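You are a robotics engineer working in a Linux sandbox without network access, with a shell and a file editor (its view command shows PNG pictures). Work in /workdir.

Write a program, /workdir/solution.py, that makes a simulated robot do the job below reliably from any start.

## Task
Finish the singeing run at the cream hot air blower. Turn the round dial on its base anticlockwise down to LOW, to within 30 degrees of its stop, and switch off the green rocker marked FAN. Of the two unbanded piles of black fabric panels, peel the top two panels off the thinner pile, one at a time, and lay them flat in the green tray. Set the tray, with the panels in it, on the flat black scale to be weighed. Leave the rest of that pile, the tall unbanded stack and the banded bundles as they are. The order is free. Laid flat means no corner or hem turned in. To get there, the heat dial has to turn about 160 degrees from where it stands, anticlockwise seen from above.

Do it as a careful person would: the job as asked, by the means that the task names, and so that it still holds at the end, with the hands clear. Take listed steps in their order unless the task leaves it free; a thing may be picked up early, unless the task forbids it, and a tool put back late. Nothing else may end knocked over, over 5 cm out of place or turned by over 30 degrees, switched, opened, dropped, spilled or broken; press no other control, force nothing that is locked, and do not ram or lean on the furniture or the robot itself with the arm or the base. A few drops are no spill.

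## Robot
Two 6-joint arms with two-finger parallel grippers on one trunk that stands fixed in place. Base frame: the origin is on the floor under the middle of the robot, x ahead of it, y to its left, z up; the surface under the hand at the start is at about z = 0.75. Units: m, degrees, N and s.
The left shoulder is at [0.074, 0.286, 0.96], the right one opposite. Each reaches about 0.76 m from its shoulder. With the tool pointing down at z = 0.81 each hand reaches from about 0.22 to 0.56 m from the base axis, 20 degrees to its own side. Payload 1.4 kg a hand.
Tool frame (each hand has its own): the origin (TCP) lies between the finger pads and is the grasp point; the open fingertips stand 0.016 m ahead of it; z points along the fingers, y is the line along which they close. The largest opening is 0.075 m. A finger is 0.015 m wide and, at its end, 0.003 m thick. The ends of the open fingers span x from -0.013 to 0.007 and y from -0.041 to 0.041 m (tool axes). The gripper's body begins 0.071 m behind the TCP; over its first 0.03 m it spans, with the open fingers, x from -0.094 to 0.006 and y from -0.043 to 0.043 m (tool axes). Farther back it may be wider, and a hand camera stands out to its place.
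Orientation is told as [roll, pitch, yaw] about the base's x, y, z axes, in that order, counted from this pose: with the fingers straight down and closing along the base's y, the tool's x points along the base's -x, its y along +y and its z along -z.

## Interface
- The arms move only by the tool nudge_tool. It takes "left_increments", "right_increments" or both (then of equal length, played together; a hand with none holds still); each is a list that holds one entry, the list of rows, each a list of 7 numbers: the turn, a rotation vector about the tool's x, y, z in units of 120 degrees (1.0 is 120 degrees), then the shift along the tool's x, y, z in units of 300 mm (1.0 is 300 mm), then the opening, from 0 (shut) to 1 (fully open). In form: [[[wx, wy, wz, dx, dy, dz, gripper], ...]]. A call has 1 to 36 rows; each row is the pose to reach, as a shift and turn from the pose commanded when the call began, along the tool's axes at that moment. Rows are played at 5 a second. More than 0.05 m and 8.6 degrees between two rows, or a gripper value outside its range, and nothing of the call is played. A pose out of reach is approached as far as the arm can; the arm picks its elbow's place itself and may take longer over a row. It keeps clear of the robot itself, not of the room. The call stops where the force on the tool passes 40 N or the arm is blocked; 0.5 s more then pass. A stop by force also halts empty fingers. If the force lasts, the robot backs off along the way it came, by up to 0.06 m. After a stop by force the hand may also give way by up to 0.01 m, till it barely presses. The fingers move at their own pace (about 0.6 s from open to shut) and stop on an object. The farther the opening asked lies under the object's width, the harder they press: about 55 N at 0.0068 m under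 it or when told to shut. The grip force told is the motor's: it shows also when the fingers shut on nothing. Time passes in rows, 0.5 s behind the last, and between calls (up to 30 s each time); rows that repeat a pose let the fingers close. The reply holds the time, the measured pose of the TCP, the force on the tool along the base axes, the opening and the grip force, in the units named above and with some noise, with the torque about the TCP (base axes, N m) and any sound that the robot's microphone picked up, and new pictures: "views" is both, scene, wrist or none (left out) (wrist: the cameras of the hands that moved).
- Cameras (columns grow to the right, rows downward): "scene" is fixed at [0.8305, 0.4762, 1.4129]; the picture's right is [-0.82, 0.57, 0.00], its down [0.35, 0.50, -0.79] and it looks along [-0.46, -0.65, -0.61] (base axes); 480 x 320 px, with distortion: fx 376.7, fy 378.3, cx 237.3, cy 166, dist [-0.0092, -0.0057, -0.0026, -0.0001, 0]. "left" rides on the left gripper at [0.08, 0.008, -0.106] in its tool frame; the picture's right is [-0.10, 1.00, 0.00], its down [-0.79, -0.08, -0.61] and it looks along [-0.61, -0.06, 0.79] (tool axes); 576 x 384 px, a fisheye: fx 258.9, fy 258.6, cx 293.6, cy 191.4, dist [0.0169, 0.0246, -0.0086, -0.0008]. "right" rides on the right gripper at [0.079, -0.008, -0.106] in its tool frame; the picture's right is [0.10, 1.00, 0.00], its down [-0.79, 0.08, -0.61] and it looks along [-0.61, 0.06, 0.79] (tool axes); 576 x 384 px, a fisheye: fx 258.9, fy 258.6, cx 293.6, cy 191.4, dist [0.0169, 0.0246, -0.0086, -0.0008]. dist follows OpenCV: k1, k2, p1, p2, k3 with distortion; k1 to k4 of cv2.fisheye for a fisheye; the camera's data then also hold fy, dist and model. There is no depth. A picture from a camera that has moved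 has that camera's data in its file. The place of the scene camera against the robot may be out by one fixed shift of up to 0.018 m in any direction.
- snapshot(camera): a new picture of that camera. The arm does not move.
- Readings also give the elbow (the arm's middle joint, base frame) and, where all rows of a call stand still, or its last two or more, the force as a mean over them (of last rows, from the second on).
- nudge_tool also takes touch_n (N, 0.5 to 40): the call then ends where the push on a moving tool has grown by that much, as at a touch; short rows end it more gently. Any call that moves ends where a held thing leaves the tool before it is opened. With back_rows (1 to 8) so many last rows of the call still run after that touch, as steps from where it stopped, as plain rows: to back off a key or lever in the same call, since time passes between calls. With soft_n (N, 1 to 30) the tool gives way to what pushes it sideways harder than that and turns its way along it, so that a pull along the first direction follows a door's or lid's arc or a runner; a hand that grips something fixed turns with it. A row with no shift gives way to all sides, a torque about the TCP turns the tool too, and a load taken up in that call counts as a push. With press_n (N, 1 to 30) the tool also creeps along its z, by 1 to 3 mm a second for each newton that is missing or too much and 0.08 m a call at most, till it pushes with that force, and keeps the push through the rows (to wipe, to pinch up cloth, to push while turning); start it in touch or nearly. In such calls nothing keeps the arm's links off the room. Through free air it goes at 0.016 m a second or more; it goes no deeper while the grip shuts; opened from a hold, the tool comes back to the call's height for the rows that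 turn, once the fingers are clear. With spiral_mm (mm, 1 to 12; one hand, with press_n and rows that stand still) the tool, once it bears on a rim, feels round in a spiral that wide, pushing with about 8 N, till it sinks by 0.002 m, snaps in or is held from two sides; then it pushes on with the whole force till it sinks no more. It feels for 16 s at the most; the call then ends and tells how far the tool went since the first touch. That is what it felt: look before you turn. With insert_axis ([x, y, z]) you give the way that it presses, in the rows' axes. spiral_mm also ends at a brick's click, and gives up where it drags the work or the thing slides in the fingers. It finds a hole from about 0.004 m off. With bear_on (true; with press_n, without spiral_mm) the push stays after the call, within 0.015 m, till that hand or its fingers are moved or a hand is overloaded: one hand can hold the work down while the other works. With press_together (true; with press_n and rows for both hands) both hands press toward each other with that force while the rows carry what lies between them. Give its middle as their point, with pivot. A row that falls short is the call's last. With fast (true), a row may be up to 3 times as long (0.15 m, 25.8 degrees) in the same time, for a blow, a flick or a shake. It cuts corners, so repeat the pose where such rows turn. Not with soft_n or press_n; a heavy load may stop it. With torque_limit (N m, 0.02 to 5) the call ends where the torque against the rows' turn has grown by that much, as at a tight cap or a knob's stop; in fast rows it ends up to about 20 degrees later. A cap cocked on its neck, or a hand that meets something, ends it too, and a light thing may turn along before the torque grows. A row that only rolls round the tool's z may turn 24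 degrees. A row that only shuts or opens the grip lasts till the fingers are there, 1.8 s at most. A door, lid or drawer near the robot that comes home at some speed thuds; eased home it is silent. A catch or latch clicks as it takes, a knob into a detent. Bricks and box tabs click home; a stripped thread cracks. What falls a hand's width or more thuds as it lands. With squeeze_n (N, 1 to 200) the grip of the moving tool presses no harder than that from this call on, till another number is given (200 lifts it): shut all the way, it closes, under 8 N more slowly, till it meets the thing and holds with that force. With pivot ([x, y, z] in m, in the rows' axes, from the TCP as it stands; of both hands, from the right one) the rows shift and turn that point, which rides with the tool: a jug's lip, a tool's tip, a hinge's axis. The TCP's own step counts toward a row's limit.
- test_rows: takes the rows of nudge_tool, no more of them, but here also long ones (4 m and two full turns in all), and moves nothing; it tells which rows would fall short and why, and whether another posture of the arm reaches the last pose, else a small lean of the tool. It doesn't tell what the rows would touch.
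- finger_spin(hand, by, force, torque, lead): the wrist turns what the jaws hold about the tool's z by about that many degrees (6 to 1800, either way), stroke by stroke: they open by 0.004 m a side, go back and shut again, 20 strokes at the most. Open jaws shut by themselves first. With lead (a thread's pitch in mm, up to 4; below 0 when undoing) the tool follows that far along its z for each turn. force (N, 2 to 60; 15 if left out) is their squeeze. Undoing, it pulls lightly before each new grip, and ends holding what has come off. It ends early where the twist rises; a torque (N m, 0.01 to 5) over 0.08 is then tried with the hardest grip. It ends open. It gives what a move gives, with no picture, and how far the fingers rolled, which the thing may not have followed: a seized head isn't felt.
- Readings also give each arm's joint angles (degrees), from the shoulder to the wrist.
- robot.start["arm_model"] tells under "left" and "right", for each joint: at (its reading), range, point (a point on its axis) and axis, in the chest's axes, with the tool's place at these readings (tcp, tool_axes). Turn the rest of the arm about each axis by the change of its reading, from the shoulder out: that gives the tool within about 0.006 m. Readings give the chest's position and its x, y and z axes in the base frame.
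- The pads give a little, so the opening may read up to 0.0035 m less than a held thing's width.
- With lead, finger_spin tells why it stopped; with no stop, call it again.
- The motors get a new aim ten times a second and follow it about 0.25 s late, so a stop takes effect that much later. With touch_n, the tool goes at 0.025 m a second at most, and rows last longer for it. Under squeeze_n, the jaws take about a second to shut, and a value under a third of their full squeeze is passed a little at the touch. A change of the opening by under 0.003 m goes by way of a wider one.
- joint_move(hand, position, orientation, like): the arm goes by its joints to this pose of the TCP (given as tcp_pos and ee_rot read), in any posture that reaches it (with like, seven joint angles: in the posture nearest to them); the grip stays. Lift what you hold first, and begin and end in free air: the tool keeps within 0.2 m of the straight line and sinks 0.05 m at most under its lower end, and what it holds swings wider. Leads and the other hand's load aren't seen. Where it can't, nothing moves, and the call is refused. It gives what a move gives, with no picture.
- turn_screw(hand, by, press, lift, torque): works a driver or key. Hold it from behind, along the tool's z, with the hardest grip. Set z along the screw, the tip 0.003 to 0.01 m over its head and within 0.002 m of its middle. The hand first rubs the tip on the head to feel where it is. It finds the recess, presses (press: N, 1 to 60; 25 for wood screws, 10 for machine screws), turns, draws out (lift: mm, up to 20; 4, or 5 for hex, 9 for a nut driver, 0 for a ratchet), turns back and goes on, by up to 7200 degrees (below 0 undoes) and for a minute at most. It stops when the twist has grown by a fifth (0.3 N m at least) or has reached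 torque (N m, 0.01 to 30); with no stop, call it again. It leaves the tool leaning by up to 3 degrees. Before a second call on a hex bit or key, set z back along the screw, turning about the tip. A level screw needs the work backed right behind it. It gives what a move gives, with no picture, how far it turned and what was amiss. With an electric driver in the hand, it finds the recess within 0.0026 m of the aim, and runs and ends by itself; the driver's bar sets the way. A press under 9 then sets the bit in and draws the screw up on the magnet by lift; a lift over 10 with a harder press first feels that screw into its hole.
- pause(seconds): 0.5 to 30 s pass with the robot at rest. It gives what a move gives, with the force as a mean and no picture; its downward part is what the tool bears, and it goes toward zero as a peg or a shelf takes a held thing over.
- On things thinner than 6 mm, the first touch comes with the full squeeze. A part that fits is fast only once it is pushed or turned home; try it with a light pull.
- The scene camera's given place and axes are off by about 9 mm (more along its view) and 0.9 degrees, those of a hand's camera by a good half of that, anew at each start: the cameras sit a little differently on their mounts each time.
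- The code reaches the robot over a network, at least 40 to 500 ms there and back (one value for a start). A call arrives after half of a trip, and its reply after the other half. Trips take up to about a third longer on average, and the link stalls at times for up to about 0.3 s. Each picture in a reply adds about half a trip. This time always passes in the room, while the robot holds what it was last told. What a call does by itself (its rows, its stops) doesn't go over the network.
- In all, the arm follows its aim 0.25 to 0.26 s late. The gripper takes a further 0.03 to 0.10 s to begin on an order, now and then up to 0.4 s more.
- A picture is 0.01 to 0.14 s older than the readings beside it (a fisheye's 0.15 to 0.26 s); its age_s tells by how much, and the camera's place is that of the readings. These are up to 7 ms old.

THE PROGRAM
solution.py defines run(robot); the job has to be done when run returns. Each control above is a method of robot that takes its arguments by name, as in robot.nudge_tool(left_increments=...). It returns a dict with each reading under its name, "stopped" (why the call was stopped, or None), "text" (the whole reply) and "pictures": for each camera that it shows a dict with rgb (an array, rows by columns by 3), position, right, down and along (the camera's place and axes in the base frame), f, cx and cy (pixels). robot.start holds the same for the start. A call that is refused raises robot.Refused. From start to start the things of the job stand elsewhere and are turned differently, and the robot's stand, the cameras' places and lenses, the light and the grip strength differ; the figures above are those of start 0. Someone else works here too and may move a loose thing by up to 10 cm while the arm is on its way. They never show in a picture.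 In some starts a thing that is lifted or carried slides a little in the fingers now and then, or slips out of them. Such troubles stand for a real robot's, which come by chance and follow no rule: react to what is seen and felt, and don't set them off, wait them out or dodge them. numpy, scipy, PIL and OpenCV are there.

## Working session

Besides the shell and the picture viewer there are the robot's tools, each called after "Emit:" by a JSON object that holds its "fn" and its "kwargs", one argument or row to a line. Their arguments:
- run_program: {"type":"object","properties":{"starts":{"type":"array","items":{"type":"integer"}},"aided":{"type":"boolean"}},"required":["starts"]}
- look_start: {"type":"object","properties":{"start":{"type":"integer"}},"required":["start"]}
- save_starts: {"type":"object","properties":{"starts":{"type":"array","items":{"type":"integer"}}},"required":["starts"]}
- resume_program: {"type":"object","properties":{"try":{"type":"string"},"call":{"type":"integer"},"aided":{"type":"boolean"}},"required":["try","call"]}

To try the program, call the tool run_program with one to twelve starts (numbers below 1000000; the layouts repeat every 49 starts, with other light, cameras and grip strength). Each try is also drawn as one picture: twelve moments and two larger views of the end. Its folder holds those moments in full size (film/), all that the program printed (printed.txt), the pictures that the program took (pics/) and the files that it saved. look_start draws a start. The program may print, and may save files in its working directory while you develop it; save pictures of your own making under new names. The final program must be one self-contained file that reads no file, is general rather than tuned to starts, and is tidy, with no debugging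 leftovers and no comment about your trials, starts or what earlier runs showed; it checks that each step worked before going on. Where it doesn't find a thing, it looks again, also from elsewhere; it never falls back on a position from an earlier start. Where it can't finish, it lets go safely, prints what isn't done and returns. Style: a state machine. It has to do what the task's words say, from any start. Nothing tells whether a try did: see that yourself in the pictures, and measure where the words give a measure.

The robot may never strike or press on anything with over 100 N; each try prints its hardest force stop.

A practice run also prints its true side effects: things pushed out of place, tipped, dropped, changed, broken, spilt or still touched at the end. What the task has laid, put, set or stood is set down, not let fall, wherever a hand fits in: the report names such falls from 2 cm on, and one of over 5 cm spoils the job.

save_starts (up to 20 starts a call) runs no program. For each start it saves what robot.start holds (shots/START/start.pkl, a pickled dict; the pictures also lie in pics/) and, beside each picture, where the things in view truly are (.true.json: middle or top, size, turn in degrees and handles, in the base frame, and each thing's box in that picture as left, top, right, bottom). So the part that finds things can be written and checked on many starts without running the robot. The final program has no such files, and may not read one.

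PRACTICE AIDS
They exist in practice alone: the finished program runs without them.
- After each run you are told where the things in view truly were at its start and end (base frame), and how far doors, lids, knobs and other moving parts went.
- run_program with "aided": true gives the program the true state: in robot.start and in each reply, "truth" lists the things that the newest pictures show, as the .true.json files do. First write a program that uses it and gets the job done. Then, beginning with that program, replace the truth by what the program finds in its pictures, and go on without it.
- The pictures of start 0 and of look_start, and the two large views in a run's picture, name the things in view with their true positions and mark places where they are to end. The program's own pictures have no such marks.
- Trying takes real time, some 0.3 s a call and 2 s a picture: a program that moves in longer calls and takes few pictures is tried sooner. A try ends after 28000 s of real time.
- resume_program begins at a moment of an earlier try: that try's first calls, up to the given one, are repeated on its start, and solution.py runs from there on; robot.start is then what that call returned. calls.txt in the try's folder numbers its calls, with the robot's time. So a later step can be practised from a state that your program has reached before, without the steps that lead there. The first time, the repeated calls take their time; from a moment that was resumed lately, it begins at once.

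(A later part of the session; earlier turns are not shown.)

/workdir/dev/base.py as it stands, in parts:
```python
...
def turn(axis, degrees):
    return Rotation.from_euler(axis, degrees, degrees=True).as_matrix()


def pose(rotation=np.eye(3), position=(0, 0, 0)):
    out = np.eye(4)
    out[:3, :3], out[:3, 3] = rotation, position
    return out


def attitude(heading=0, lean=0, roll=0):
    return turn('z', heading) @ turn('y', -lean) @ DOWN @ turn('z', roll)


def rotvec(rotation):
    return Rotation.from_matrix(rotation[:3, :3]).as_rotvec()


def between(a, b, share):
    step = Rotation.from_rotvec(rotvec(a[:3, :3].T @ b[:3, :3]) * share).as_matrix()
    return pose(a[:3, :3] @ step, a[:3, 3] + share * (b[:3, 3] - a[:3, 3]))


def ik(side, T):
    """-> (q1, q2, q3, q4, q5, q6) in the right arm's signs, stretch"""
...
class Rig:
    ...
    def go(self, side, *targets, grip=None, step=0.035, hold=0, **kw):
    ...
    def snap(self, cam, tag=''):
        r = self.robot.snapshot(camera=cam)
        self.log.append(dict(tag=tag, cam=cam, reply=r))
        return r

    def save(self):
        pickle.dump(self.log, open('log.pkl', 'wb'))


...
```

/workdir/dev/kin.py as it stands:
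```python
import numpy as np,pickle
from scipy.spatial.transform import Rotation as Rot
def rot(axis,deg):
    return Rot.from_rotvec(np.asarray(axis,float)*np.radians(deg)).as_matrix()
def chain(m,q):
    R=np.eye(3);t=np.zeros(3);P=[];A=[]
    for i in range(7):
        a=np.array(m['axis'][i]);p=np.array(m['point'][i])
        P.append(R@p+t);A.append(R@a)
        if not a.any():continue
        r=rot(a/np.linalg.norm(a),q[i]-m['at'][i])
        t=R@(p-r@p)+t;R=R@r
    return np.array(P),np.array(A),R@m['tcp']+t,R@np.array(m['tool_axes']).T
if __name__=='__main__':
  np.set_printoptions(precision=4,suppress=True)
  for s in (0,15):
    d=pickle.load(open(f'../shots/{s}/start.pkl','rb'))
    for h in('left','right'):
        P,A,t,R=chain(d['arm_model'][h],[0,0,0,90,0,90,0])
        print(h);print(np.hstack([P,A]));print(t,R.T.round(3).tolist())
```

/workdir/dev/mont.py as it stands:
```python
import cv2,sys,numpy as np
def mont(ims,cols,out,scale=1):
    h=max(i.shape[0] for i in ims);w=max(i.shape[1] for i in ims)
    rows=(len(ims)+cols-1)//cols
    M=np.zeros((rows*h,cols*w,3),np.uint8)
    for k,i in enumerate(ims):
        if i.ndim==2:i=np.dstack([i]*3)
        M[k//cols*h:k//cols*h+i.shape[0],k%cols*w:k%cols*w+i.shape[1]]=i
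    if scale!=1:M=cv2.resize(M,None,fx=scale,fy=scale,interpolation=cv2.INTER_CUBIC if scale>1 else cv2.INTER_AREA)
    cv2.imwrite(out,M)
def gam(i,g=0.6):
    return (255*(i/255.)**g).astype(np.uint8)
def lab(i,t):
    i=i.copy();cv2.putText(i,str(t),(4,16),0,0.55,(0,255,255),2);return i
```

View /workdir/view/a.png

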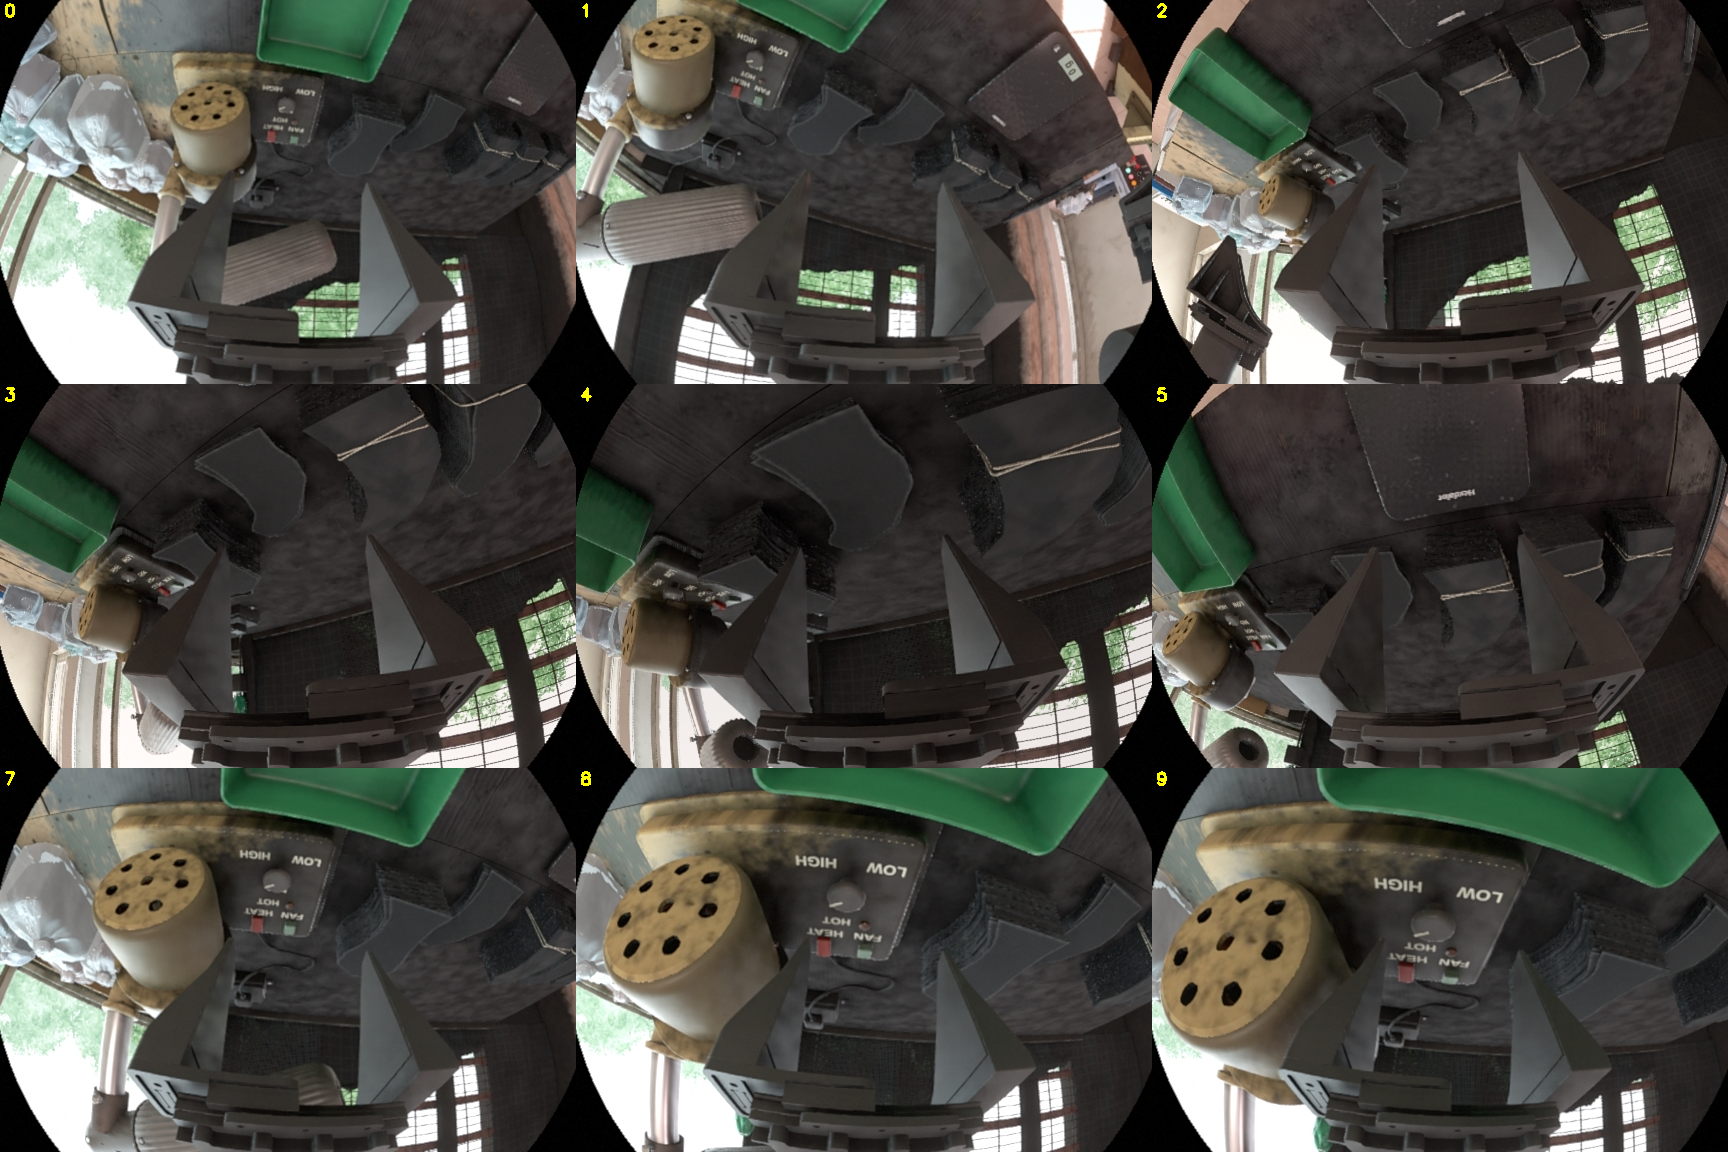

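View /workdir/view/b.png

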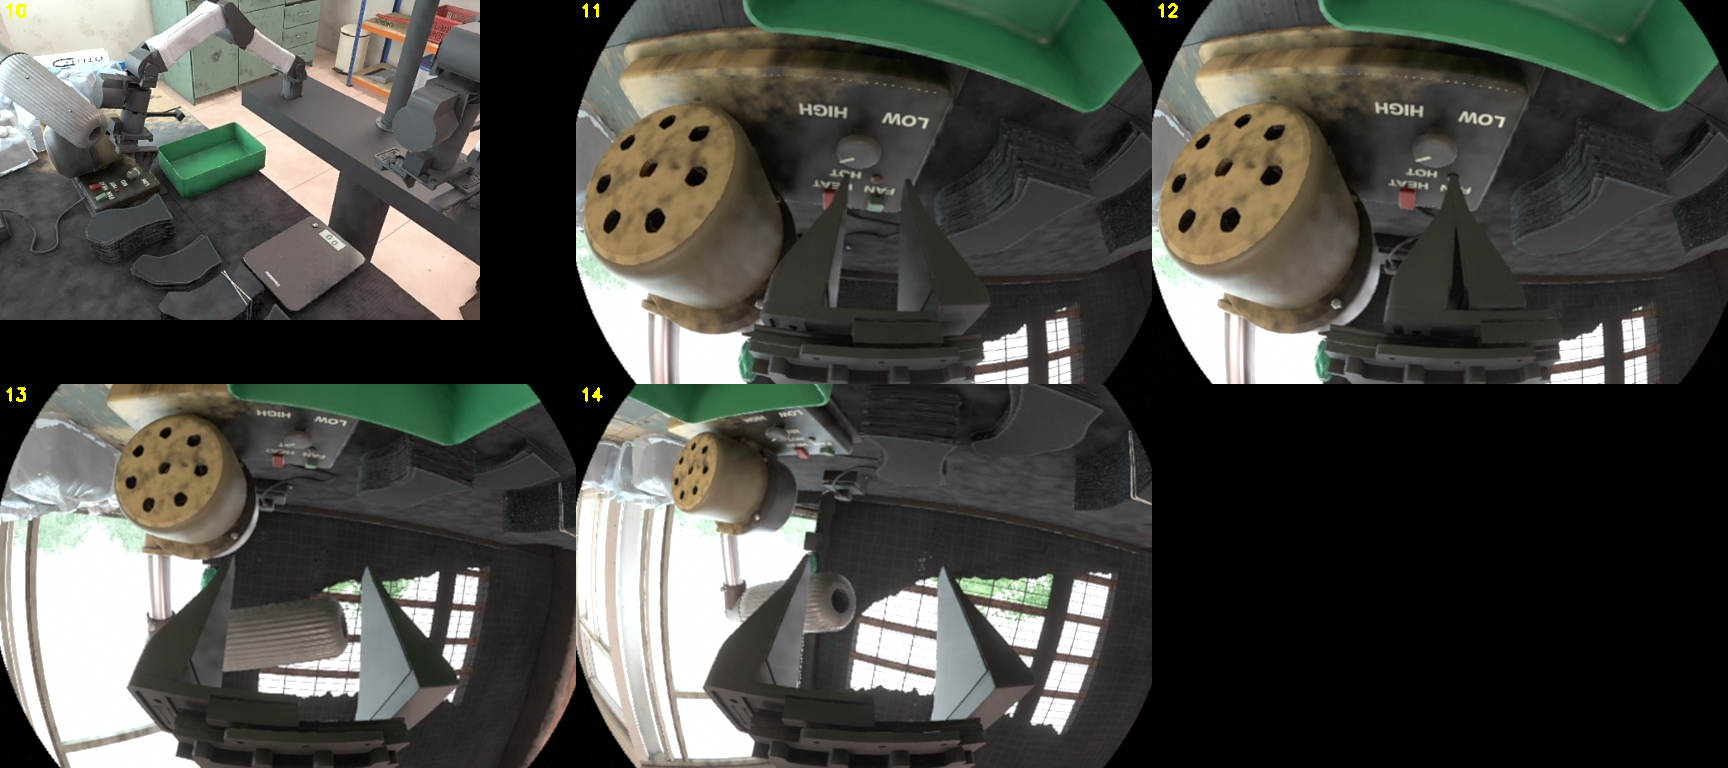

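```bash
cd /workdir/dev; cat > cam.py <<'E'
import numpy as np,cv2
def cam_pose(p):
    R=np.array([p['right'],p['down'],p['along']]).T
    u,_,v=np.linalg.svd(R);T=np.eye(4);T[:3,:3]=u@v;T[:3,3]=p['position'];return T
def proj(p,X,T=None):
    T=cam_pose(p) if T is None else T
    c=(np.asarray(X,float)-T[:3,3])@T[:3,:3]
    k=p['dist']
    if p['model']=='fisheye':
        r=np.hypot(c[...,0],c[...,1])+1e-12;t=np.arctan2(r,c[...,2]);t2=t*t
        s=t*(1+t2*(k[0]+t2*(k[1]+t2*(k[2]+t2*k[3]))))/r
        x,y=c[...,0]*s,c[...,1]*s
    else:
        a,b=c[...,0]/c[...,2],c[...,1]/c[...,2];r2=a*a+b*b;s=1+r2*(k[0]+r2*k[1])
        x=a*s+2*k[2]*a*b+k[3]*(r2+2*a*a);y=b*s+k[2]*(r2+2*b*b)+2*k[3]*a*b
    return np.stack([x*p['f']+p['cx'],y*p['fy']+p['cy']],-1)
def ray(p,uv,T=None):
    T=cam_pose(p) if T is None else T
    K=np.array([[p['f'],0,p['cx']],[0,p['fy'],p['cy']],[0,0,1]]);uv=np.asarray(uv,float).reshape(-1,1,2)
    n=(cv2.fisheye.undistortPoints(uv,K,np.array(p['dist'])) if p['model']=='fisheye' else cv2.undistortPoints(uv,K,np.array(p['dist']))).reshape(-1,2)
    d=np.c_[n,np.ones(len(n))]@T[:3,:3].T
    return d/np.linalg.norm(d,axis=1,keepdims=True)
def hit(p,uv,z,T=None):
    T=cam_pose(p) if T is None else T
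    d=ray(p,uv,T);return T[:3,3]+d*((z-T[2,3])/d[:,2:])
def ortho(p,x0,x1,y0,y1,z,res,T=None):
    # picture: up = +x, left = +y
    xs=np.arange(x1,x0,-res);ys=np.arange(y1,y0,-res)
    G=np.stack(np.broadcast_arrays(xs[:,None],ys[None],z),-1)
    uv=proj(p,G,T).astype(np.float32)
    return cv2.remap(p['rgb'],uv[...,0],uv[...,1],cv2.INTER_CUBIC)
E
python3 -c "
from mont import *
from cam import *
from base import *
L=pickle.load(open('../runs/004_start0/log.pkl','rb'))
print([k for k in L[0]['reply']], L[0]['reply']['pictures']['right'].keys())
print([(t['name'],t.get('box')) for t in L[1]['reply']['truth']])
def draw(e):
    p=e['reply']['pictures'][e['cam']];S=1.5
    im=cv2.resize(gam(p['rgb'][...,::-1],.7),None,fx=S,fy=S,interpolation=cv2.INTER_CUBIC)
    P=[]
    for t in e['reply']['truth']:
        if 'handles' in t:P+=t['handles']
        if 'own_corners' in t:P+=t['own_corners']
        if 'foot_top_z' in t:
            for a in(-1,1):
                for b in(-1,1):
                    q=np.array(t['centre'])+turn('z',t['yaw'])@(np.array(t['size'])*[a,b,1]/2);P.append(q)
    for u in proj(p,P):cv2.circle(im,tuple(((u+.5)*S).astype(int)),2,(0,0,255),-1)
    return im
mont([draw(L[k]) for k in (1,3,8,2)],2,'../view/a.png')
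"
```

```text
['stopped', 'text', 'taken', 'truth', 'pictures'] dict_keys(['position', 'right', 'down', 'along', 'f', 'cx', 'cy', 'fy', 'dist', 'model', 'age_s', 'rgb'])
[('heat dial', None), ('black quarter panel', None), ('done tray', None), ('black quarter panel', None), ('green tray', None), ('kitchen scale pan', None), ('fan switch', None), ('kitchen scale tare button', None), ('kitchen scale', None), ('black collar panel', None), ('black collar panel', None), ('black collar panel', None), ('black collar panel', None), ('black collar panel', None), ('black collar panel', None), ('black collar panel', None)]
```

View /workdir/view/a.png

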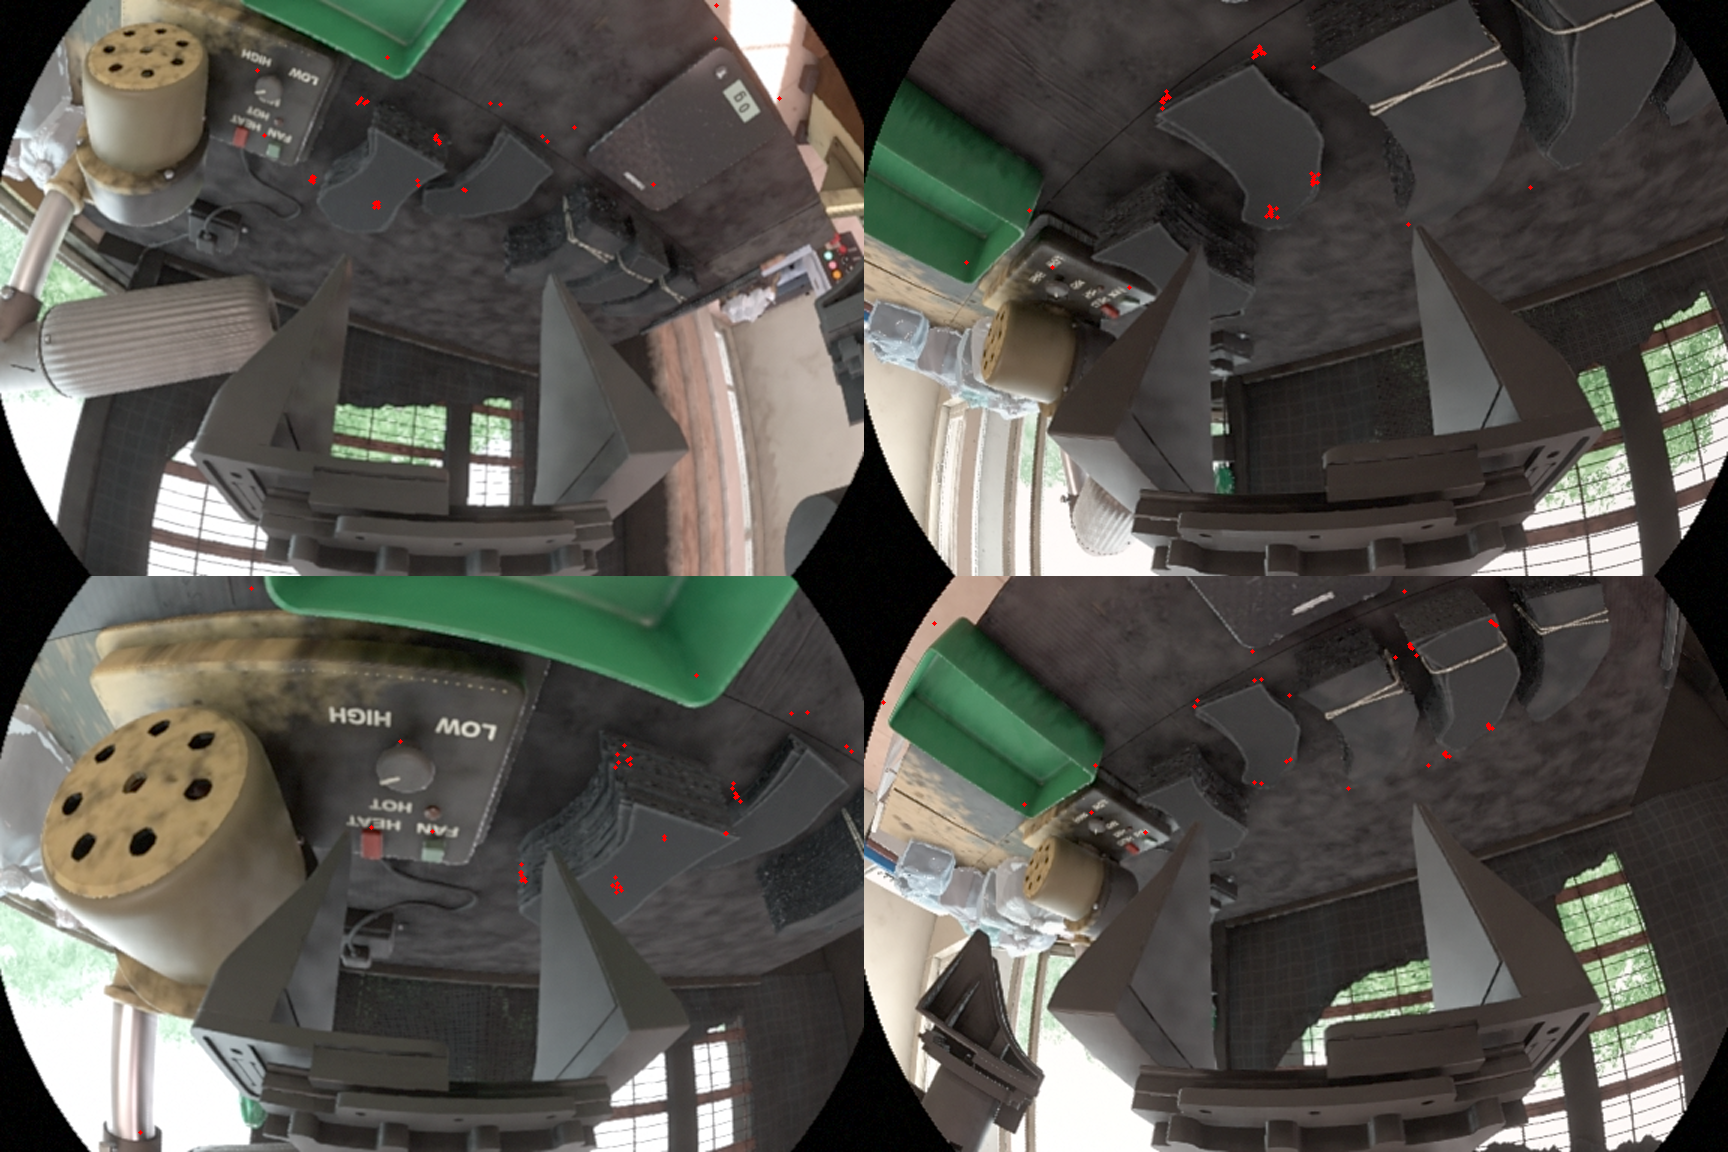

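```bash
cd /workdir/dev; sed -i "s/self.log.append(dict(tag=tag, cam=cam, reply=r))/self.log.append(dict(tag=tag, cam=cam, reply=r, state={k: v for k, v in self.last.items() if k not in ('pictures', 'truth', 'text')}, aim=dict(self.aim)))/" base.py
cat > ex2.py <<'E'
def run(robot):
    g = Rig(robot)
    rng = np.random.default_rng(1)
    for s, sg in (('left', 1), ('right', -1)):
        g.go(s, pose(attitude(sg * 50, 0), [.2, sg * .46, 1.02]))
    for s, sg in (('left', 1), ('right', -1)):
        n = 0
        while n < 30:
            p = [rng.uniform(.28, .52), sg * rng.uniform(-.02, .35), rng.uniform(.9, 1.1)]
            T = pose(attitude(np.degrees(np.arctan2(p[1] - sg * .3, p[0])) + rng.uniform(-25, 25), rng.uniform(-8, 35), rng.uniform(-60, 60) * (n % 2)), p)
            q, d = ik(s, T)
            if d > .495 or abs(q[3]) > 84 or (s == 'right' and p[0] > .47): continue
            if any(abs(ik(s, between(g.aim[s], T, k / 10))[0][3]) > 87 for k in range(10)): continue
            g.go(s, T, hold=2, grip=1); g.snap(s); n += 1
        g.go(s, pose(attitude(sg * 50, 0), [.2, sg * .46, 1.02]))
    g.snap('scene')
    g.save()
E
cat base.py ex2.py > ../solution.py
```

```text
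(no output)
```

Emit:
{"fn": "run_program", "kwargs": {
  "starts": [0,1,22],
  "aided": true
}}

```text
start 0: the program ran to its end; ended at 217 s after 125 calls; force stops 0; side effects: none; picture: runs/005_start0/film.png
truly, at the start (base frame, m): heat dial middle [0.618, -0.29, 0.797], turned to 60.0 degrees (shut -110.0, open 110.0); black quarter panel middle [0.649, 0.002, 0.767], its own corners [[0.569, 0.055, 0.767], [0.557, -0.028, 0.767], [0.728, -0.049, 0.767], [0.709, 0.016, 0.767]], 100% lying open; done tray top [0.4, -0.248, 0.754], turned -4.0 degrees; black quarter panel middle [0.652, 0.001, 0.765], its own corners [[0.568, 0.046, 0.765], [0.564, -0.038, 0.765], [0.737, -0.042, 0.765], [0.711, 0.021, 0.765]], 100% lying open; green tray middle [0.4, -0.248, 0.785], turned -4.0 degrees; kitchen scale pan top [0.438, 0.15, 0.768], turned -90.0 degrees; fan switch middle [0.712, -0.266, 0.788], turned to 12.0 degrees (shut -12.0, open 12.0); kitchen scale tare button middle [0.334, 0.095, 0.769], slid to -0.0 (shut 0.0, open 0.002); kitchen scale middle [0.42, 0.15, 0.759], turned -90.0 degrees; banded black bundle middle [0.65, 0.147, 0.788], turned -90.0 degrees
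truly, at the end (base frame, m): heat dial middle [0.618, -0.29, 0.797], turned to 60.0 degrees (shut -110.0, open 110.0); black quarter panel middle [0.649, 0.002, 0.767], its own corners [[0.569, 0.055, 0.767], [0.557, -0.028, 0.767], [0.728, -0.049, 0.767], [0.709, 0.016, 0.767]], 100% lying open; done tray top [0.4, -0.248, 0.754], turned -4.0 degrees; black quarter panel middle [0.652, 0.001, 0.765], its own corners [[0.568, 0.046, 0.765], [0.564, -0.038, 0.765], [0.737, -0.042, 0.765], [0.711, 0.021, 0.765]], 100% lying open; green tray middle [0.4, -0.248, 0.785], turned -4.0 degrees; kitchen scale pan top [0.438, 0.15, 0.768], turned -90.0 degrees; fan switch middle [0.712, -0.266, 0.788], turned to 12.0 degrees (shut -12.0, open 12.0)
truly, parts that move: heat dial turns from -110 (shut) to 110 (open) degrees: 60 at the start, 60 to 60 on the way, 60 at the end; fan switch turns from -12 (shut) to 12 (open) degrees: 12 at the start, 12 to 12 on the way, 12 at the end; kitchen scale tare button slides from 0 (shut) to 2 (open) mm: -0 at the start, -0 to -0 on the way, -0 at the end; heater switch turns from -12 (shut) to 12 (open) degrees: -12 at the start, -12 to -12 on the way, -12 at the end; blower head turns from -12 (shut) to 20 (open) degrees: 0.1 at the start, 0.1 to 0.1 on the way, 0.1 at the end

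start 1: the program ran to its end; ended at 162 s after 125 calls; force stops 0; side effects: none; picture: runs/005_start1/film.png
truly, at the start (base frame, m): heat dial middle [0.618, -0.24, 0.797], turned to 60.0 degrees (shut -110.0, open 110.0); black quarter panel middle [0.649, 0.052, 0.767], its own corners [[0.569, 0.105, 0.767], [0.557, 0.022, 0.767], [0.728, 0.001, 0.767], [0.709, 0.066, 0.767]], 100% lying open; done tray top [0.395, -0.081, 0.754], turned 62.0 degrees; black quarter panel middle [0.652, 0.051, 0.765], its own corners [[0.568, 0.096, 0.765], [0.564, 0.012, 0.765], [0.737, 0.008, 0.765], [0.711, 0.071, 0.765]], 100% lying open; green tray middle [0.395, -0.081, 0.785], turned 62.0 degrees; kitchen scale pan top [0.438, 0.2, 0.768], turned -90.0 degrees; fan switch middle [0.712, -0.216, 0.788], turned to 12.0 degrees (shut -12.0, open 12.0); kitchen scale tare button middle [0.334, 0.145, 0.769], slid to -0.0 (shut 0.0, open 0.002); kitchen scale middle [0.42, 0.2, 0.759], turned -90.0 degrees; bag of panels middle [0.456, -0.779, 0.785]; empty plastic bag middle [0.265, -0.7, 0.636], its own corners [[0.243, -0.638, 0.563], [0.244, -0.764, 0.563], [0.289, -0.766, 0.563], [0.294, -0.633, 0.564]], 24% lying open
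truly, at the end (base frame, m): heat dial middle [0.618, -0.24, 0.797], turned to 60.0 degrees (shut -110.0, open 110.0); black quarter panel middle [0.649, 0.052, 0.767], its own corners [[0.569, 0.105, 0.767], [0.557, 0.022, 0.767], [0.728, 0.001, 0.767], [0.709, 0.066, 0.767]], 100% lying open; done tray top [0.395, -0.081, 0.754], turned 62.0 degrees; black quarter panel middle [0.652, 0.051, 0.765], its own corners [[0.568, 0.096, 0.765], [0.564, 0.012, 0.765], [0.737, 0.008, 0.765], [0.711, 0.071, 0.765]], 100% lying open; green tray middle [0.395, -0.081, 0.785], turned 62.0 degrees; kitchen scale pan top [0.438, 0.2, 0.768], turned -90.0 degrees; fan switch middle [0.712, -0.216, 0.788], turned to 12.0 degrees (shut -12.0, open 12.0); kitchen scale tare button middle [0.334, 0.145, 0.769], slid to -0.0 (shut 0.0, open 0.002); kitchen scale middle [0.42, 0.2, 0.759], turned -90.0 degrees
truly, parts that move: heat dial turns from -110 (shut) to 110 (open) degrees: 60 at the start, 60 to 60 on the way, 60 at the end; fan switch turns from -12 (shut) to 12 (open) degrees: 12 at the start, 12 to 12 on the way, 12 at the end; kitchen scale tare button slides from 0 (shut) to 2 (open) mm: -0 at the start, -0 to -0 on the way, -0 at the end; heater switch turns from -12 (shut) to 12 (open) degrees: -12 at the start, -12 to -12 on the way, -12 at the end; blower head turns from -12 (shut) to 20 (open) degrees: 0.1 at the start, 0.1 to 0.1 on the way, 0.1 at the end

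start 22: the program ran to its end; ended at 170 s after 125 calls; force stops 0; side effects: none; picture: runs/005_start22/film.png
truly, at the start (base frame, m): heat dial middle [0.618, -0.19, 0.797], turned to 60.0 degrees (shut -110.0, open 110.0); black quarter panel middle [0.649, 0.102, 0.767], its own corners [[0.569, 0.155, 0.767], [0.557, 0.072, 0.767], [0.728, 0.051, 0.767], [0.709, 0.116, 0.767]], 100% lying open; done tray top [0.397, 0.038, 0.754], turned 2.0 degrees; black quarter panel middle [0.652, 0.101, 0.765], its own corners [[0.568, 0.146, 0.765], [0.564, 0.062, 0.765], [0.737, 0.058, 0.765], [0.711, 0.121, 0.765]], 100% lying open; green tray middle [0.397, 0.038, 0.785], turned 2.0 degrees; kitchen scale pan top [0.438, 0.25, 0.768], turned -90.0 degrees; fan switch middle [0.712, -0.166, 0.788], turned to 12.0 degrees (shut -12.0, open 12.0); kitchen scale tare button middle [0.334, 0.195, 0.769], slid to -0.0 (shut 0.0, open 0.002); kitchen scale middle [0.42, 0.25, 0.759], turned -90.0 degrees; bag of panels middle [0.456, -0.729, 0.785]; empty plastic bag middle [0.265, -0.65, 0.636], its own corners [[0.243, -0.588, 0.563], [0.244, -0.714, 0.563], [0.289, -0.716, 0.563], [0.294, -0.583, 0.564]], 24% lying open; rubber band middle [0.562, -0.657, 0.751]
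truly, at the end (base frame, m): heat dial middle [0.618, -0.19, 0.797], turned to 60.0 degrees (shut -110.0, open 110.0); black quarter panel middle [0.649, 0.102, 0.767], its own corners [[0.569, 0.155, 0.767], [0.557, 0.072, 0.767], [0.728, 0.051, 0.767], [0.709, 0.116, 0.767]], 100% lying open; done tray top [0.397, 0.038, 0.754], turned 2.0 degrees; black quarter panel middle [0.652, 0.101, 0.765], its own corners [[0.568, 0.146, 0.765], [0.564, 0.062, 0.765], [0.737, 0.058, 0.765], [0.711, 0.121, 0.765]], 100% lying open; green tray middle [0.397, 0.038, 0.785], turned 2.0 degrees; kitchen scale pan top [0.438, 0.25, 0.768], turned -90.0 degrees; fan switch middle [0.712, -0.166, 0.788], turned to 12.0 degrees (shut -12.0, open 12.0); kitchen scale tare button middle [0.334, 0.195, 0.769], slid to -0.0 (shut 0.0, open 0.002); kitchen scale middle [0.42, 0.25, 0.759], turned -90.0 degrees; bag of panels middle [0.456, -0.729, 0.785]; empty plastic bag middle [0.265, -0.65, 0.636], its own corners [[0.243, -0.588, 0.563], [0.244, -0.714, 0.563], [0.289, -0.716, 0.563], [0.294, -0.583, 0.564]], 24% lying open
truly, parts that move: heat dial turns from -110 (shut) to 110 (open) degrees: 60 at the start, 60 to 60 on the way, 60 at the end; fan switch turns from -12 (shut) to 12 (open) degrees: 12 at the start, 12 to 12 on the way, 12 at the end; kitchen scale tare button slides from 0 (shut) to 2 (open) mm: -0 at the start, -0 to -0 on the way, -0 at the end; heater switch turns from -12 (shut) to 12 (open) degrees: -12 at the start, -12 to -12 on the way, -12 at the end; blower head turns from -12 (shut) to 20 (open) degrees: 0.1 at the start, 0.1 to 0.1 on the way, 0.1 at the end
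```

```bash
ls /workdir/runs
```

```text
004_start0
005_start0
005_start1
005_start22
```

```bash
cd /workdir/dev; cat > sfm.py <<'E'
import sys,pickle,time
from cam import *
from base import *
import scipy.sparse as sp, scipy.sparse.linalg as spl
def handmask():
    m=np.zeros((384,576),np.uint8);cv2.circle(m,(293,191),280,255,-1)
    cv2.fillPoly(m,[np.array([[110,300],[210,140],[245,150],[245,290],[350,290],[350,140],[385,140],[505,290],[440,384],[160,384]])],0)
    return m
HM=handmask()
sift=cv2.SIFT_create(1500,contrastThreshold=0.02)
def feats(p):
    g=cv2.cvtColor(p['rgb'],cv2.COLOR_RGB2GRAY)
    g=(255*(g/255.)**.5).astype(np.uint8)
    k,d=sift.detectAndCompute(g,HM);uv=np.array([a.pt for a in k])-.25
    res=.0015
    o=ortho(dict(p,rgb=g),.25,.95,-.75,.75,.77,res);m=ortho(dict(p,rgb=HM),.25,.95,-.75,.75,.77,res)
    m=cv2.erode(((m>250)*255).astype(np.uint8),np.ones((9,9)))
    k2,d2=cv2.SIFT_create(1000,contrastThreshold=0.012).detectAndCompute(o,m)
    if k2:
        u=np.array([a.pt for a in k2])-.25
        uv2=proj(p,np.c_[.95-u[:,1]*res,.75-u[:,0]*res,np.full(len(u),.77)])
        uv=np.r_[uv,uv2];d=np.r_[d,d2]
    d=np.sqrt(d/d.sum(1,keepdims=True))
    return uv,d.astype(np.float32)
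def tracks(P):
    F=[feats(p) for p in P];B=[ray(p,f[0],np.eye(4)) for p,f in zip(P,F)];T=[cam_pose(p) for p in P]
    par={}
    def find(a):
        while par.setdefault(a,a)!=a:a=par[a]
        return a
    for i in range(len(P)):
        for j in range(i):
            S=F[i][1]@F[j][1].T;b=S.argmax(1);ar=np.arange(len(b));s1=S[ar,b].copy();mut=S.argmax(0)[b]==ar;S[ar,b]=0;s2=S.max(1)
            a=np.where(mut&((1-s1)<.55*(1-s2)))[0];b=b[a]
            u=B[i][a]@T[i][:3,:3].T;v=B[j][b]@T[j][:3,:3].T;t=T[j][:3,3]-T[i][:3,3];t/=np.linalg.norm(t)
            ok=(abs(np.cross(u,v)@t)<.15)&(B[i][a][:,2]>.3)&(B[j][b][:,2]>.3);a=a[ok];b=b[ok]
            if len(a)<18:continue
            E,m=cv2.findEssentialMat(B[i][a,:2]/B[i][a,2:],B[j][b,:2]/B[j][b,2:],np.eye(3),cv2.USAC_DEFAULT,.99,.005)
            if m is None or m.sum()<15:continue
            for x,y in zip(a[m[:,0]>0],b[m[:,0]>0]):par[find((i,x))]=find((j,y))
    G={}
    for a in list(par):G.setdefault(find(a),[]).append(a)
    ci=[];pi=[];b=[];n=0
    for g in G.values():
        if len(g)<3 or len({a for a,_ in g})<len(g):continue
        for a,x in g:ci.append(a);pi.append(n);b.append(B[a][x])
        n+=1
    return np.array(ci),np.array(pi),np.array(b)
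def tri(T,ci,pi,b):
    d=np.einsum('nij,nj->ni',T[ci,:3,:3],b);M=np.eye(3)-d[:,:,None]*d[:,None]
    A=np.zeros((pi.max()+1,3,3));r=np.zeros((pi.max()+1,3))
    np.add.at(A,pi,M);np.add.at(r,pi,np.einsum('nij,nj->ni',M,T[ci,:3,3]))
    return np.linalg.solve(A+1e-9*np.eye(3),r[...,None])[...,0]
def skew(v):
    S=np.zeros(v.shape+(3,));S[...,0,1]=-v[...,2];S[...,0,2]=v[...,1];S[...,1,2]=-v[...,0];return S-np.swapaxes(S,-1,-2)
def ba(T0,ci,pi,b):
    T=T0.copy();n=len(T)
    for it,sc in enumerate([.05]*3+[.02]*4+[.008]*4+[.003]*10):
        if it in(0,3,7,11):
            X=tri(T,ci,pi,b)
        c=np.einsum('nji,nj->ni',T[ci,:3,:3],X[pi]-T[ci,:3,3]);L=np.linalg.norm(c,axis=1);u=c/L[:,None];r=u-b
        e=np.linalg.norm(r,axis=1);w=np.sqrt(1/(1+(e/sc)**2))/sc*(L>.08)*(e<.3)
        D=(np.eye(3)-u[:,:,None]*u[:,None])/L[:,None,None]*w[:,None,None]
        Jx=D@np.swapaxes(T[ci,:3,:3],1,2);J=np.concatenate([D@skew(c),-Jx,Jx],2)
        cols=np.concatenate([ci[:,None]*6+np.arange(6),6*n+pi[:,None]*3+np.arange(3)],1)
        J=sp.csr_matrix((J.ravel(),(np.repeat(np.arange(3*len(b)),9),np.repeat(cols[:,None],3,1).ravel())))
        pr=np.r_[np.tile([1/.1]*3+[1/.05]*3,n),np.full(X.size,2.)]
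        pv=np.r_[np.concatenate([np.r_[rotvec(T0[k,:3,:3].T@T[k,:3,:3]),T[k,:3,3]-T0[k,:3,3]] for k in range(n)]),np.zeros(X.size)]
        H=(J.T@J+sp.diags(pr**2)).tocsr();g=J.T@(r*w[:,None]).ravel()+pr**2*pv
        Hx=np.zeros((len(X),3,3));np.add.at(Hx,pi,np.swapaxes(Jx,1,2)@Jx);Hi=sp.bsr_matrix((np.linalg.inv(Hx+4*np.eye(3)),np.arange(len(X)),np.arange(len(X)+1)))
        W=H[:6*n,6*n:];WH=W@Hi
        dc=-np.linalg.solve((H[:6*n,:6*n]-WH@W.T).toarray(),g[:6*n]-WH@g[6*n:]);dx=-Hi@(g[6*n:]+W.T@dc)
        X=X+dx.reshape(-1,3);dc=dc.reshape(-1,6)
        T[:,:3,:3]=T[:,:3,:3]@Rotation.from_rotvec(dc[:,:3]).as_matrix();T[:,:3,3]+=dc[:,3:]
    print('median px',np.median(e)*259,'inl',np.mean(e<.006),np.bincount(ci[e<.006],minlength=n))
    return T,X,e
if __name__=='__main__':
  for run in sys.argv[1:]:
    L=[e for e in pickle.load(open(f'../runs/{run}/log.pkl','rb')) if e['cam']!='scene']
    P=[e['reply']['pictures'][e['cam']] for e in L]
    ci,pi,b=tracks(P);print(run,len(ci),pi.max())
    T0=np.array([cam_pose(p) for p in P]);T,X,e=ba(T0,ci,pi,b)
    pickle.dump((T0,T,X,ci,pi,b,e),open(f'sfm_{run}.pkl','wb'))
E
time python3 sfm.py 005_start0 005_start1 005_start22
```

```text
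005_start0 15720 3182
median px 0.23350478102853592 inl 0.9509541984732824 [172 174 202 167 161 214 255 150 180 214 199  88 172 185 222 111 245  74 155 221 222 206 198 180 199 172 228 187 241 167 278 275 339 455 284 197 313 316 399 445 321 184 348 202 418 367 297 203 361
 347 315 263 203 259 241 395 439 284 299 341]
005_start1 15888 3189
median px 0.22539191938572398 inl 0.9498363544813696 [131 211 212 175 194 267 320 151 240 239 237 110 196 198 275 134 262 109 205 242 254 230 251 185 228 217 285 158 298 200 242 263 380 336 188  73 304 316 404 376 354 186 392 152 365 420 282 139 319
 299 297 312 181 186 239 332 416 323 290 311]
005_start22 17160 3353
median px 0.19677393568725998 inl 0.9595571095571096 [143 250 213 165 166 279 333 153 239 216 267  98 222 161 249 136 235 112 163 253 291 213 250 146 237 225 274 161 280 209 336 309 399 466 166  67 378 369 474 439 396 303 474 164 413 423 354 234 350
 359 334 301 227 198 328 339 480 391 263 393]
real	1m21.419s
user	2m1.512s
sys	0m8.282s
```

```bash
cd /workdir/dev; cat > fitm.py <<'E'
import sys
from cam import *
from base import *
from kin import chain,rot
from scipy.optimize import least_squares
def se3(v):return pose(Rotation.from_rotvec(v[:3]).as_matrix(),v[3:6])
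for run in sys.argv[1:]:
    T0,T,X,ci,pi,b,e=pickle.load(open(f'sfm_{run}.pkl','rb'))
    L=[e for e in pickle.load(open(f'../runs/{run}/log.pkl','rb')) if e['cam']!='scene']
    am=pickle.load(open('../shots/0/start.pkl','rb'))['arm_model']
    J=[0,1,3,4,5,6];D=[]
    for k,e in enumerate(L):
        s=e['cam'];q=np.array(e['state'][s+'_joint angles']);P,A,t,R=chain(am[s],q);P=P+[0,0,.96];t=t+[0,0,.96]
        ms=[((P[1]+P[3])/2,1.2,2),((P[3]+P[4])/2,1.0,4),((P[4]+P[5])/2,.45,5),(P[6],.4,6),(t-R@[.044,0,.095],.6,7)]
        tau=np.array([sum(m*9.8*np.cross(c-P[j],[0,0,-1])@A[j] for c,m,u in ms if j<u) for j in J])
        qp=np.array(L[k-1]['state'][s+'_joint angles'])
        D.append((s=='right',np.radians(q[J]),P[J],A[J],tau,np.sign(q-qp)[J],t))
    side=np.array([d[0] for d in D]).astype(int);Q,Pj,Aj,tau,sg,tcp=[np.array([d[i] for d in D]) for i in range(1,7)]
    Qc=Q-np.radians([0,30,90,45,90,0])
    def model(x,terms):
        a=x[7:].reshape(2,-1)[side];dq=a[:,6:12].copy()
        for n,t in enumerate(terms):dq+=a[:,12+6*n:18+6*n]*t
        M=np.tile(np.eye(4),(len(D),1,1))
        for j in range(6):
            G=np.tile(np.eye(4),(len(D),1,1));G[:,:3,:3]=Rotation.from_rotvec(Aj[:,j]*dq[:,j:j+1]).as_matrix();G[:,:3,3]=Pj[:,j]-np.einsum('nij,nj->ni',G[:,:3,:3],Pj[:,j]);M=M@G
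        return M,M@T0@np.array([se3(v[:6]) for v in x[7:].reshape(2,-1)])[side]
    def res(x,terms):
        M=model(x,terms)[1]
        W=T.copy();W[:,:3,3]=(W[:,:3,3]-[.3,0,1])*(1+x[6]);W=se3(x[:6])@W;W[:,:3,3]+=[.3,0,1]
        return np.c_[np.degrees(Rotation.from_matrix(W[:,:3,:3]@np.swapaxes(M[:,:3,:3],1,2)).as_rotvec()),(W[:,:3,3]-M[:,:3,3])*1000]
    np.set_printoptions(precision=2)
    print(run)
    for name,terms in (('off',[]),('grav',[tau/5]),('grav+scale',[tau/5,Qc]),('grav+back',[tau/5,sg]),('grav+sgn',[tau/5,np.tanh(tau/.1)]),('g+sin+cos',[tau/5,np.sin(Qc),np.cos(Qc)-1])):
        f=least_squares(lambda x:np.r_[(res(x,terms)*[5,5,5,1,1,1]).ravel(),x[7:]*20,x[:6]*20],np.zeros(7+2*(12+6*len(terms))),loss='soft_l1')
        r=res(f.x,terms);print(name,r.std(0))
        if name in('grav','grav+scale','grav+sgn'):
          for a in f.x[7:].reshape(2,-1):print('   mount',np.degrees(a[:3]),a[3:6]*1000,*np.degrees(a[6:]).reshape(-1,6))
E
python3 fitm.py 005_start0 005_start1 005_start22
```

```text
005_start0
off [0.11 0.11 0.12 0.3  0.57 0.59]
grav [0.1  0.07 0.12 0.28 0.56 0.45]
   mount [-0.45 -0.64  1.45] [1.69 2.07 7.66] [ 0.49  0.43  0.6   1.15 -0.74 -1.66] [-0.    0.15 -0.39  2.12  1.93  0.  ]
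   mount [ 0.22  0.27 -0.54] [-4.27 -6.07 -0.99] [-0.28  0.14  0.34  2.67  0.73 -0.7 ] [0.   0.21 0.24 2.04 0.66 0.  ]
grav+scale [0.08 0.07 0.1  0.3  0.54 0.43]
   mount [-0.55 -0.63  1.47] [1.72 2.19 8.15] [ 0.65  0.67  0.15  1.39 -0.74 -1.67] [ 0.    0.1  -0.15  1.75  0.1   0.  ] [-0.31  0.03 -0.01 -0.1  -1.11  0.09]
   mount [ 0.19  0.25 -0.54] [-4.29 -5.98 -0.73] [-0.28  0.58  0.11  2.75  0.69 -0.7 ] [-0.    0.01  0.42  1.88  0.07  0.  ] [-0.14  0.32  0.04 -0.03 -0.3   0.06]
grav+back [0.08 0.06 0.05 0.24 0.32 0.41]
grav+sgn [0.08 0.06 0.12 0.27 0.55 0.42]
   mount [-0.51 -0.62  1.49] [1.81 1.97 7.86] [ 0.48  0.22  0.31  1.1  -0.76 -1.64] [ 0.    0.16 -0.43  1.52  0.02  0.  ] [-0.    0.22  0.31  0.2   0.2   0.07]
   mount [ 0.21  0.27 -0.55] [-4.34 -6.14 -0.92] [-0.28  0.06  0.17  2.47  0.71 -0.69] [-0.    0.24  0.25  1.6  -0.15  0.  ] [-0.    0.06  0.17  0.26  0.07  0.07]
g+sin+cos [0.08 0.07 0.1  0.29 0.53 0.41]
005_start1
off [0.26 0.12 0.14 0.51 0.62 0.69]
grav [0.25 0.09 0.14 0.54 0.6  0.6 ]
   mount [-0.5   0.76 -0.85] [-0.85 -0.88  0.47] [ 2.65 -0.55  0.58 -2.36 -0.52  1.31] [-0.    0.2  -0.56  1.46  2.66  0.  ]
   mount [-0.52  0.29  0.51] [-1.91 -1.41 11.13] [-2.45 -0.5   0.45  3.9   1.59 -0.47] [-0.    0.09  0.26  2.09 -1.49  0.  ]
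grav+scale [0.24 0.09 0.12 0.41 0.56 0.61]
   mount [-0.62  0.82 -0.92] [-1.09 -0.34  0.86] [ 2.99 -0.2   0.36 -2.08 -0.5   1.23] [-0.    0.05 -0.46  0.29  0.12  0.  ] [-0.47 -0.13 -0.35 -0.38 -1.41  0.06]
   mount [-0.51  0.29  0.55] [-1.82 -0.97 11.1 ] [-2.49  0.07  0.42  3.79  1.58 -0.43] [ 0.   -0.31  0.57  1.91 -0.04  0.  ] [-0.02  0.37 -0.3  -0.11  0.52  0.01]
grav+back [0.25 0.09 0.07 0.51 0.38 0.57]
grav+sgn [0.24 0.08 0.14 0.57 0.6  0.59]
   mount [-0.58  0.76 -0.82] [-0.76 -0.92  0.64] [ 2.64 -0.27  0.3  -2.37 -0.52  1.33] [ 0.   0.2 -0.6  1.1  0.1  0. ] [-0.   -0.27  0.3   0.14  0.25  0.1 ]
   mount [-0.5   0.29  0.51] [-1.91 -1.42 11.11] [-2.44 -0.26  0.23  3.72  1.57 -0.48] [ 0.    0.11  0.28  1.77 -0.27  0.  ] [ 0.   -0.26  0.23  0.19 -0.12  0.07]
g+sin+cos [0.24 0.08 0.11 0.4  0.55 0.61]
005_start22
off [0.07 0.11 0.15 0.39 0.61 0.54]
grav [0.06 0.07 0.15 0.35 0.58 0.42]
   mount [ 0.1   0.93 -0.68] [ 0.2   1.3  -7.54] [0.54 0.04 0.07 0.51 2.43 0.81] [ 0.    0.2  -0.15  1.85  1.23  0.  ]
   mount [-0.09  0.54 -0.49] [ 3.47  1.1  -2.11] [ 0.14  0.03  0.17  0.08 -0.58 -1.01] [-0.    0.22  0.07  1.71  1.69 -0.  ]
grav+scale [0.05 0.06 0.12 0.35 0.58 0.38]
   mount [ 0.01  0.94 -0.68] [ 0.19  1.38 -7.07] [ 0.73  0.55 -0.57  0.69  2.41  0.79] [-0.    0.03  0.23  1.59  0.1   0.  ] [-0.39  0.21  0.02 -0.04 -0.91  0.07]
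   mount [-0.14  0.54 -0.54] [ 3.27  1.29 -1.9 ] [ 0.16  0.17 -0.01  0.07 -0.62 -0.96] [0.   0.21 0.18 1.96 0.09 0.  ] [-0.21  0.06  0.1   0.13 -0.59  0.08]
grav+back [0.05 0.06 0.05 0.27 0.28 0.38]
grav+sgn [0.05 0.05 0.15 0.36 0.58 0.4 ]
   mount [ 0.05  0.97 -0.69] [ 0.2   1.14 -7.32] [0.54 0.03 0.   0.43 2.41 0.78] [ 0.    0.2  -0.12  1.26 -0.02  0.  ] [0.   0.03 0.   0.22 0.14 0.07]
   mount [-0.12  0.52 -0.49] [ 3.44  1.01 -2.  ] [ 0.13  0.01  0.06 -0.04 -0.6  -1.02] [-0.    0.24  0.13  1.34 -0.01 -0.  ] [ 0.    0.01  0.06  0.18  0.13 -0.  ]
g+sin+cos [0.05 0.06 0.12 0.33 0.57 0.37]
```

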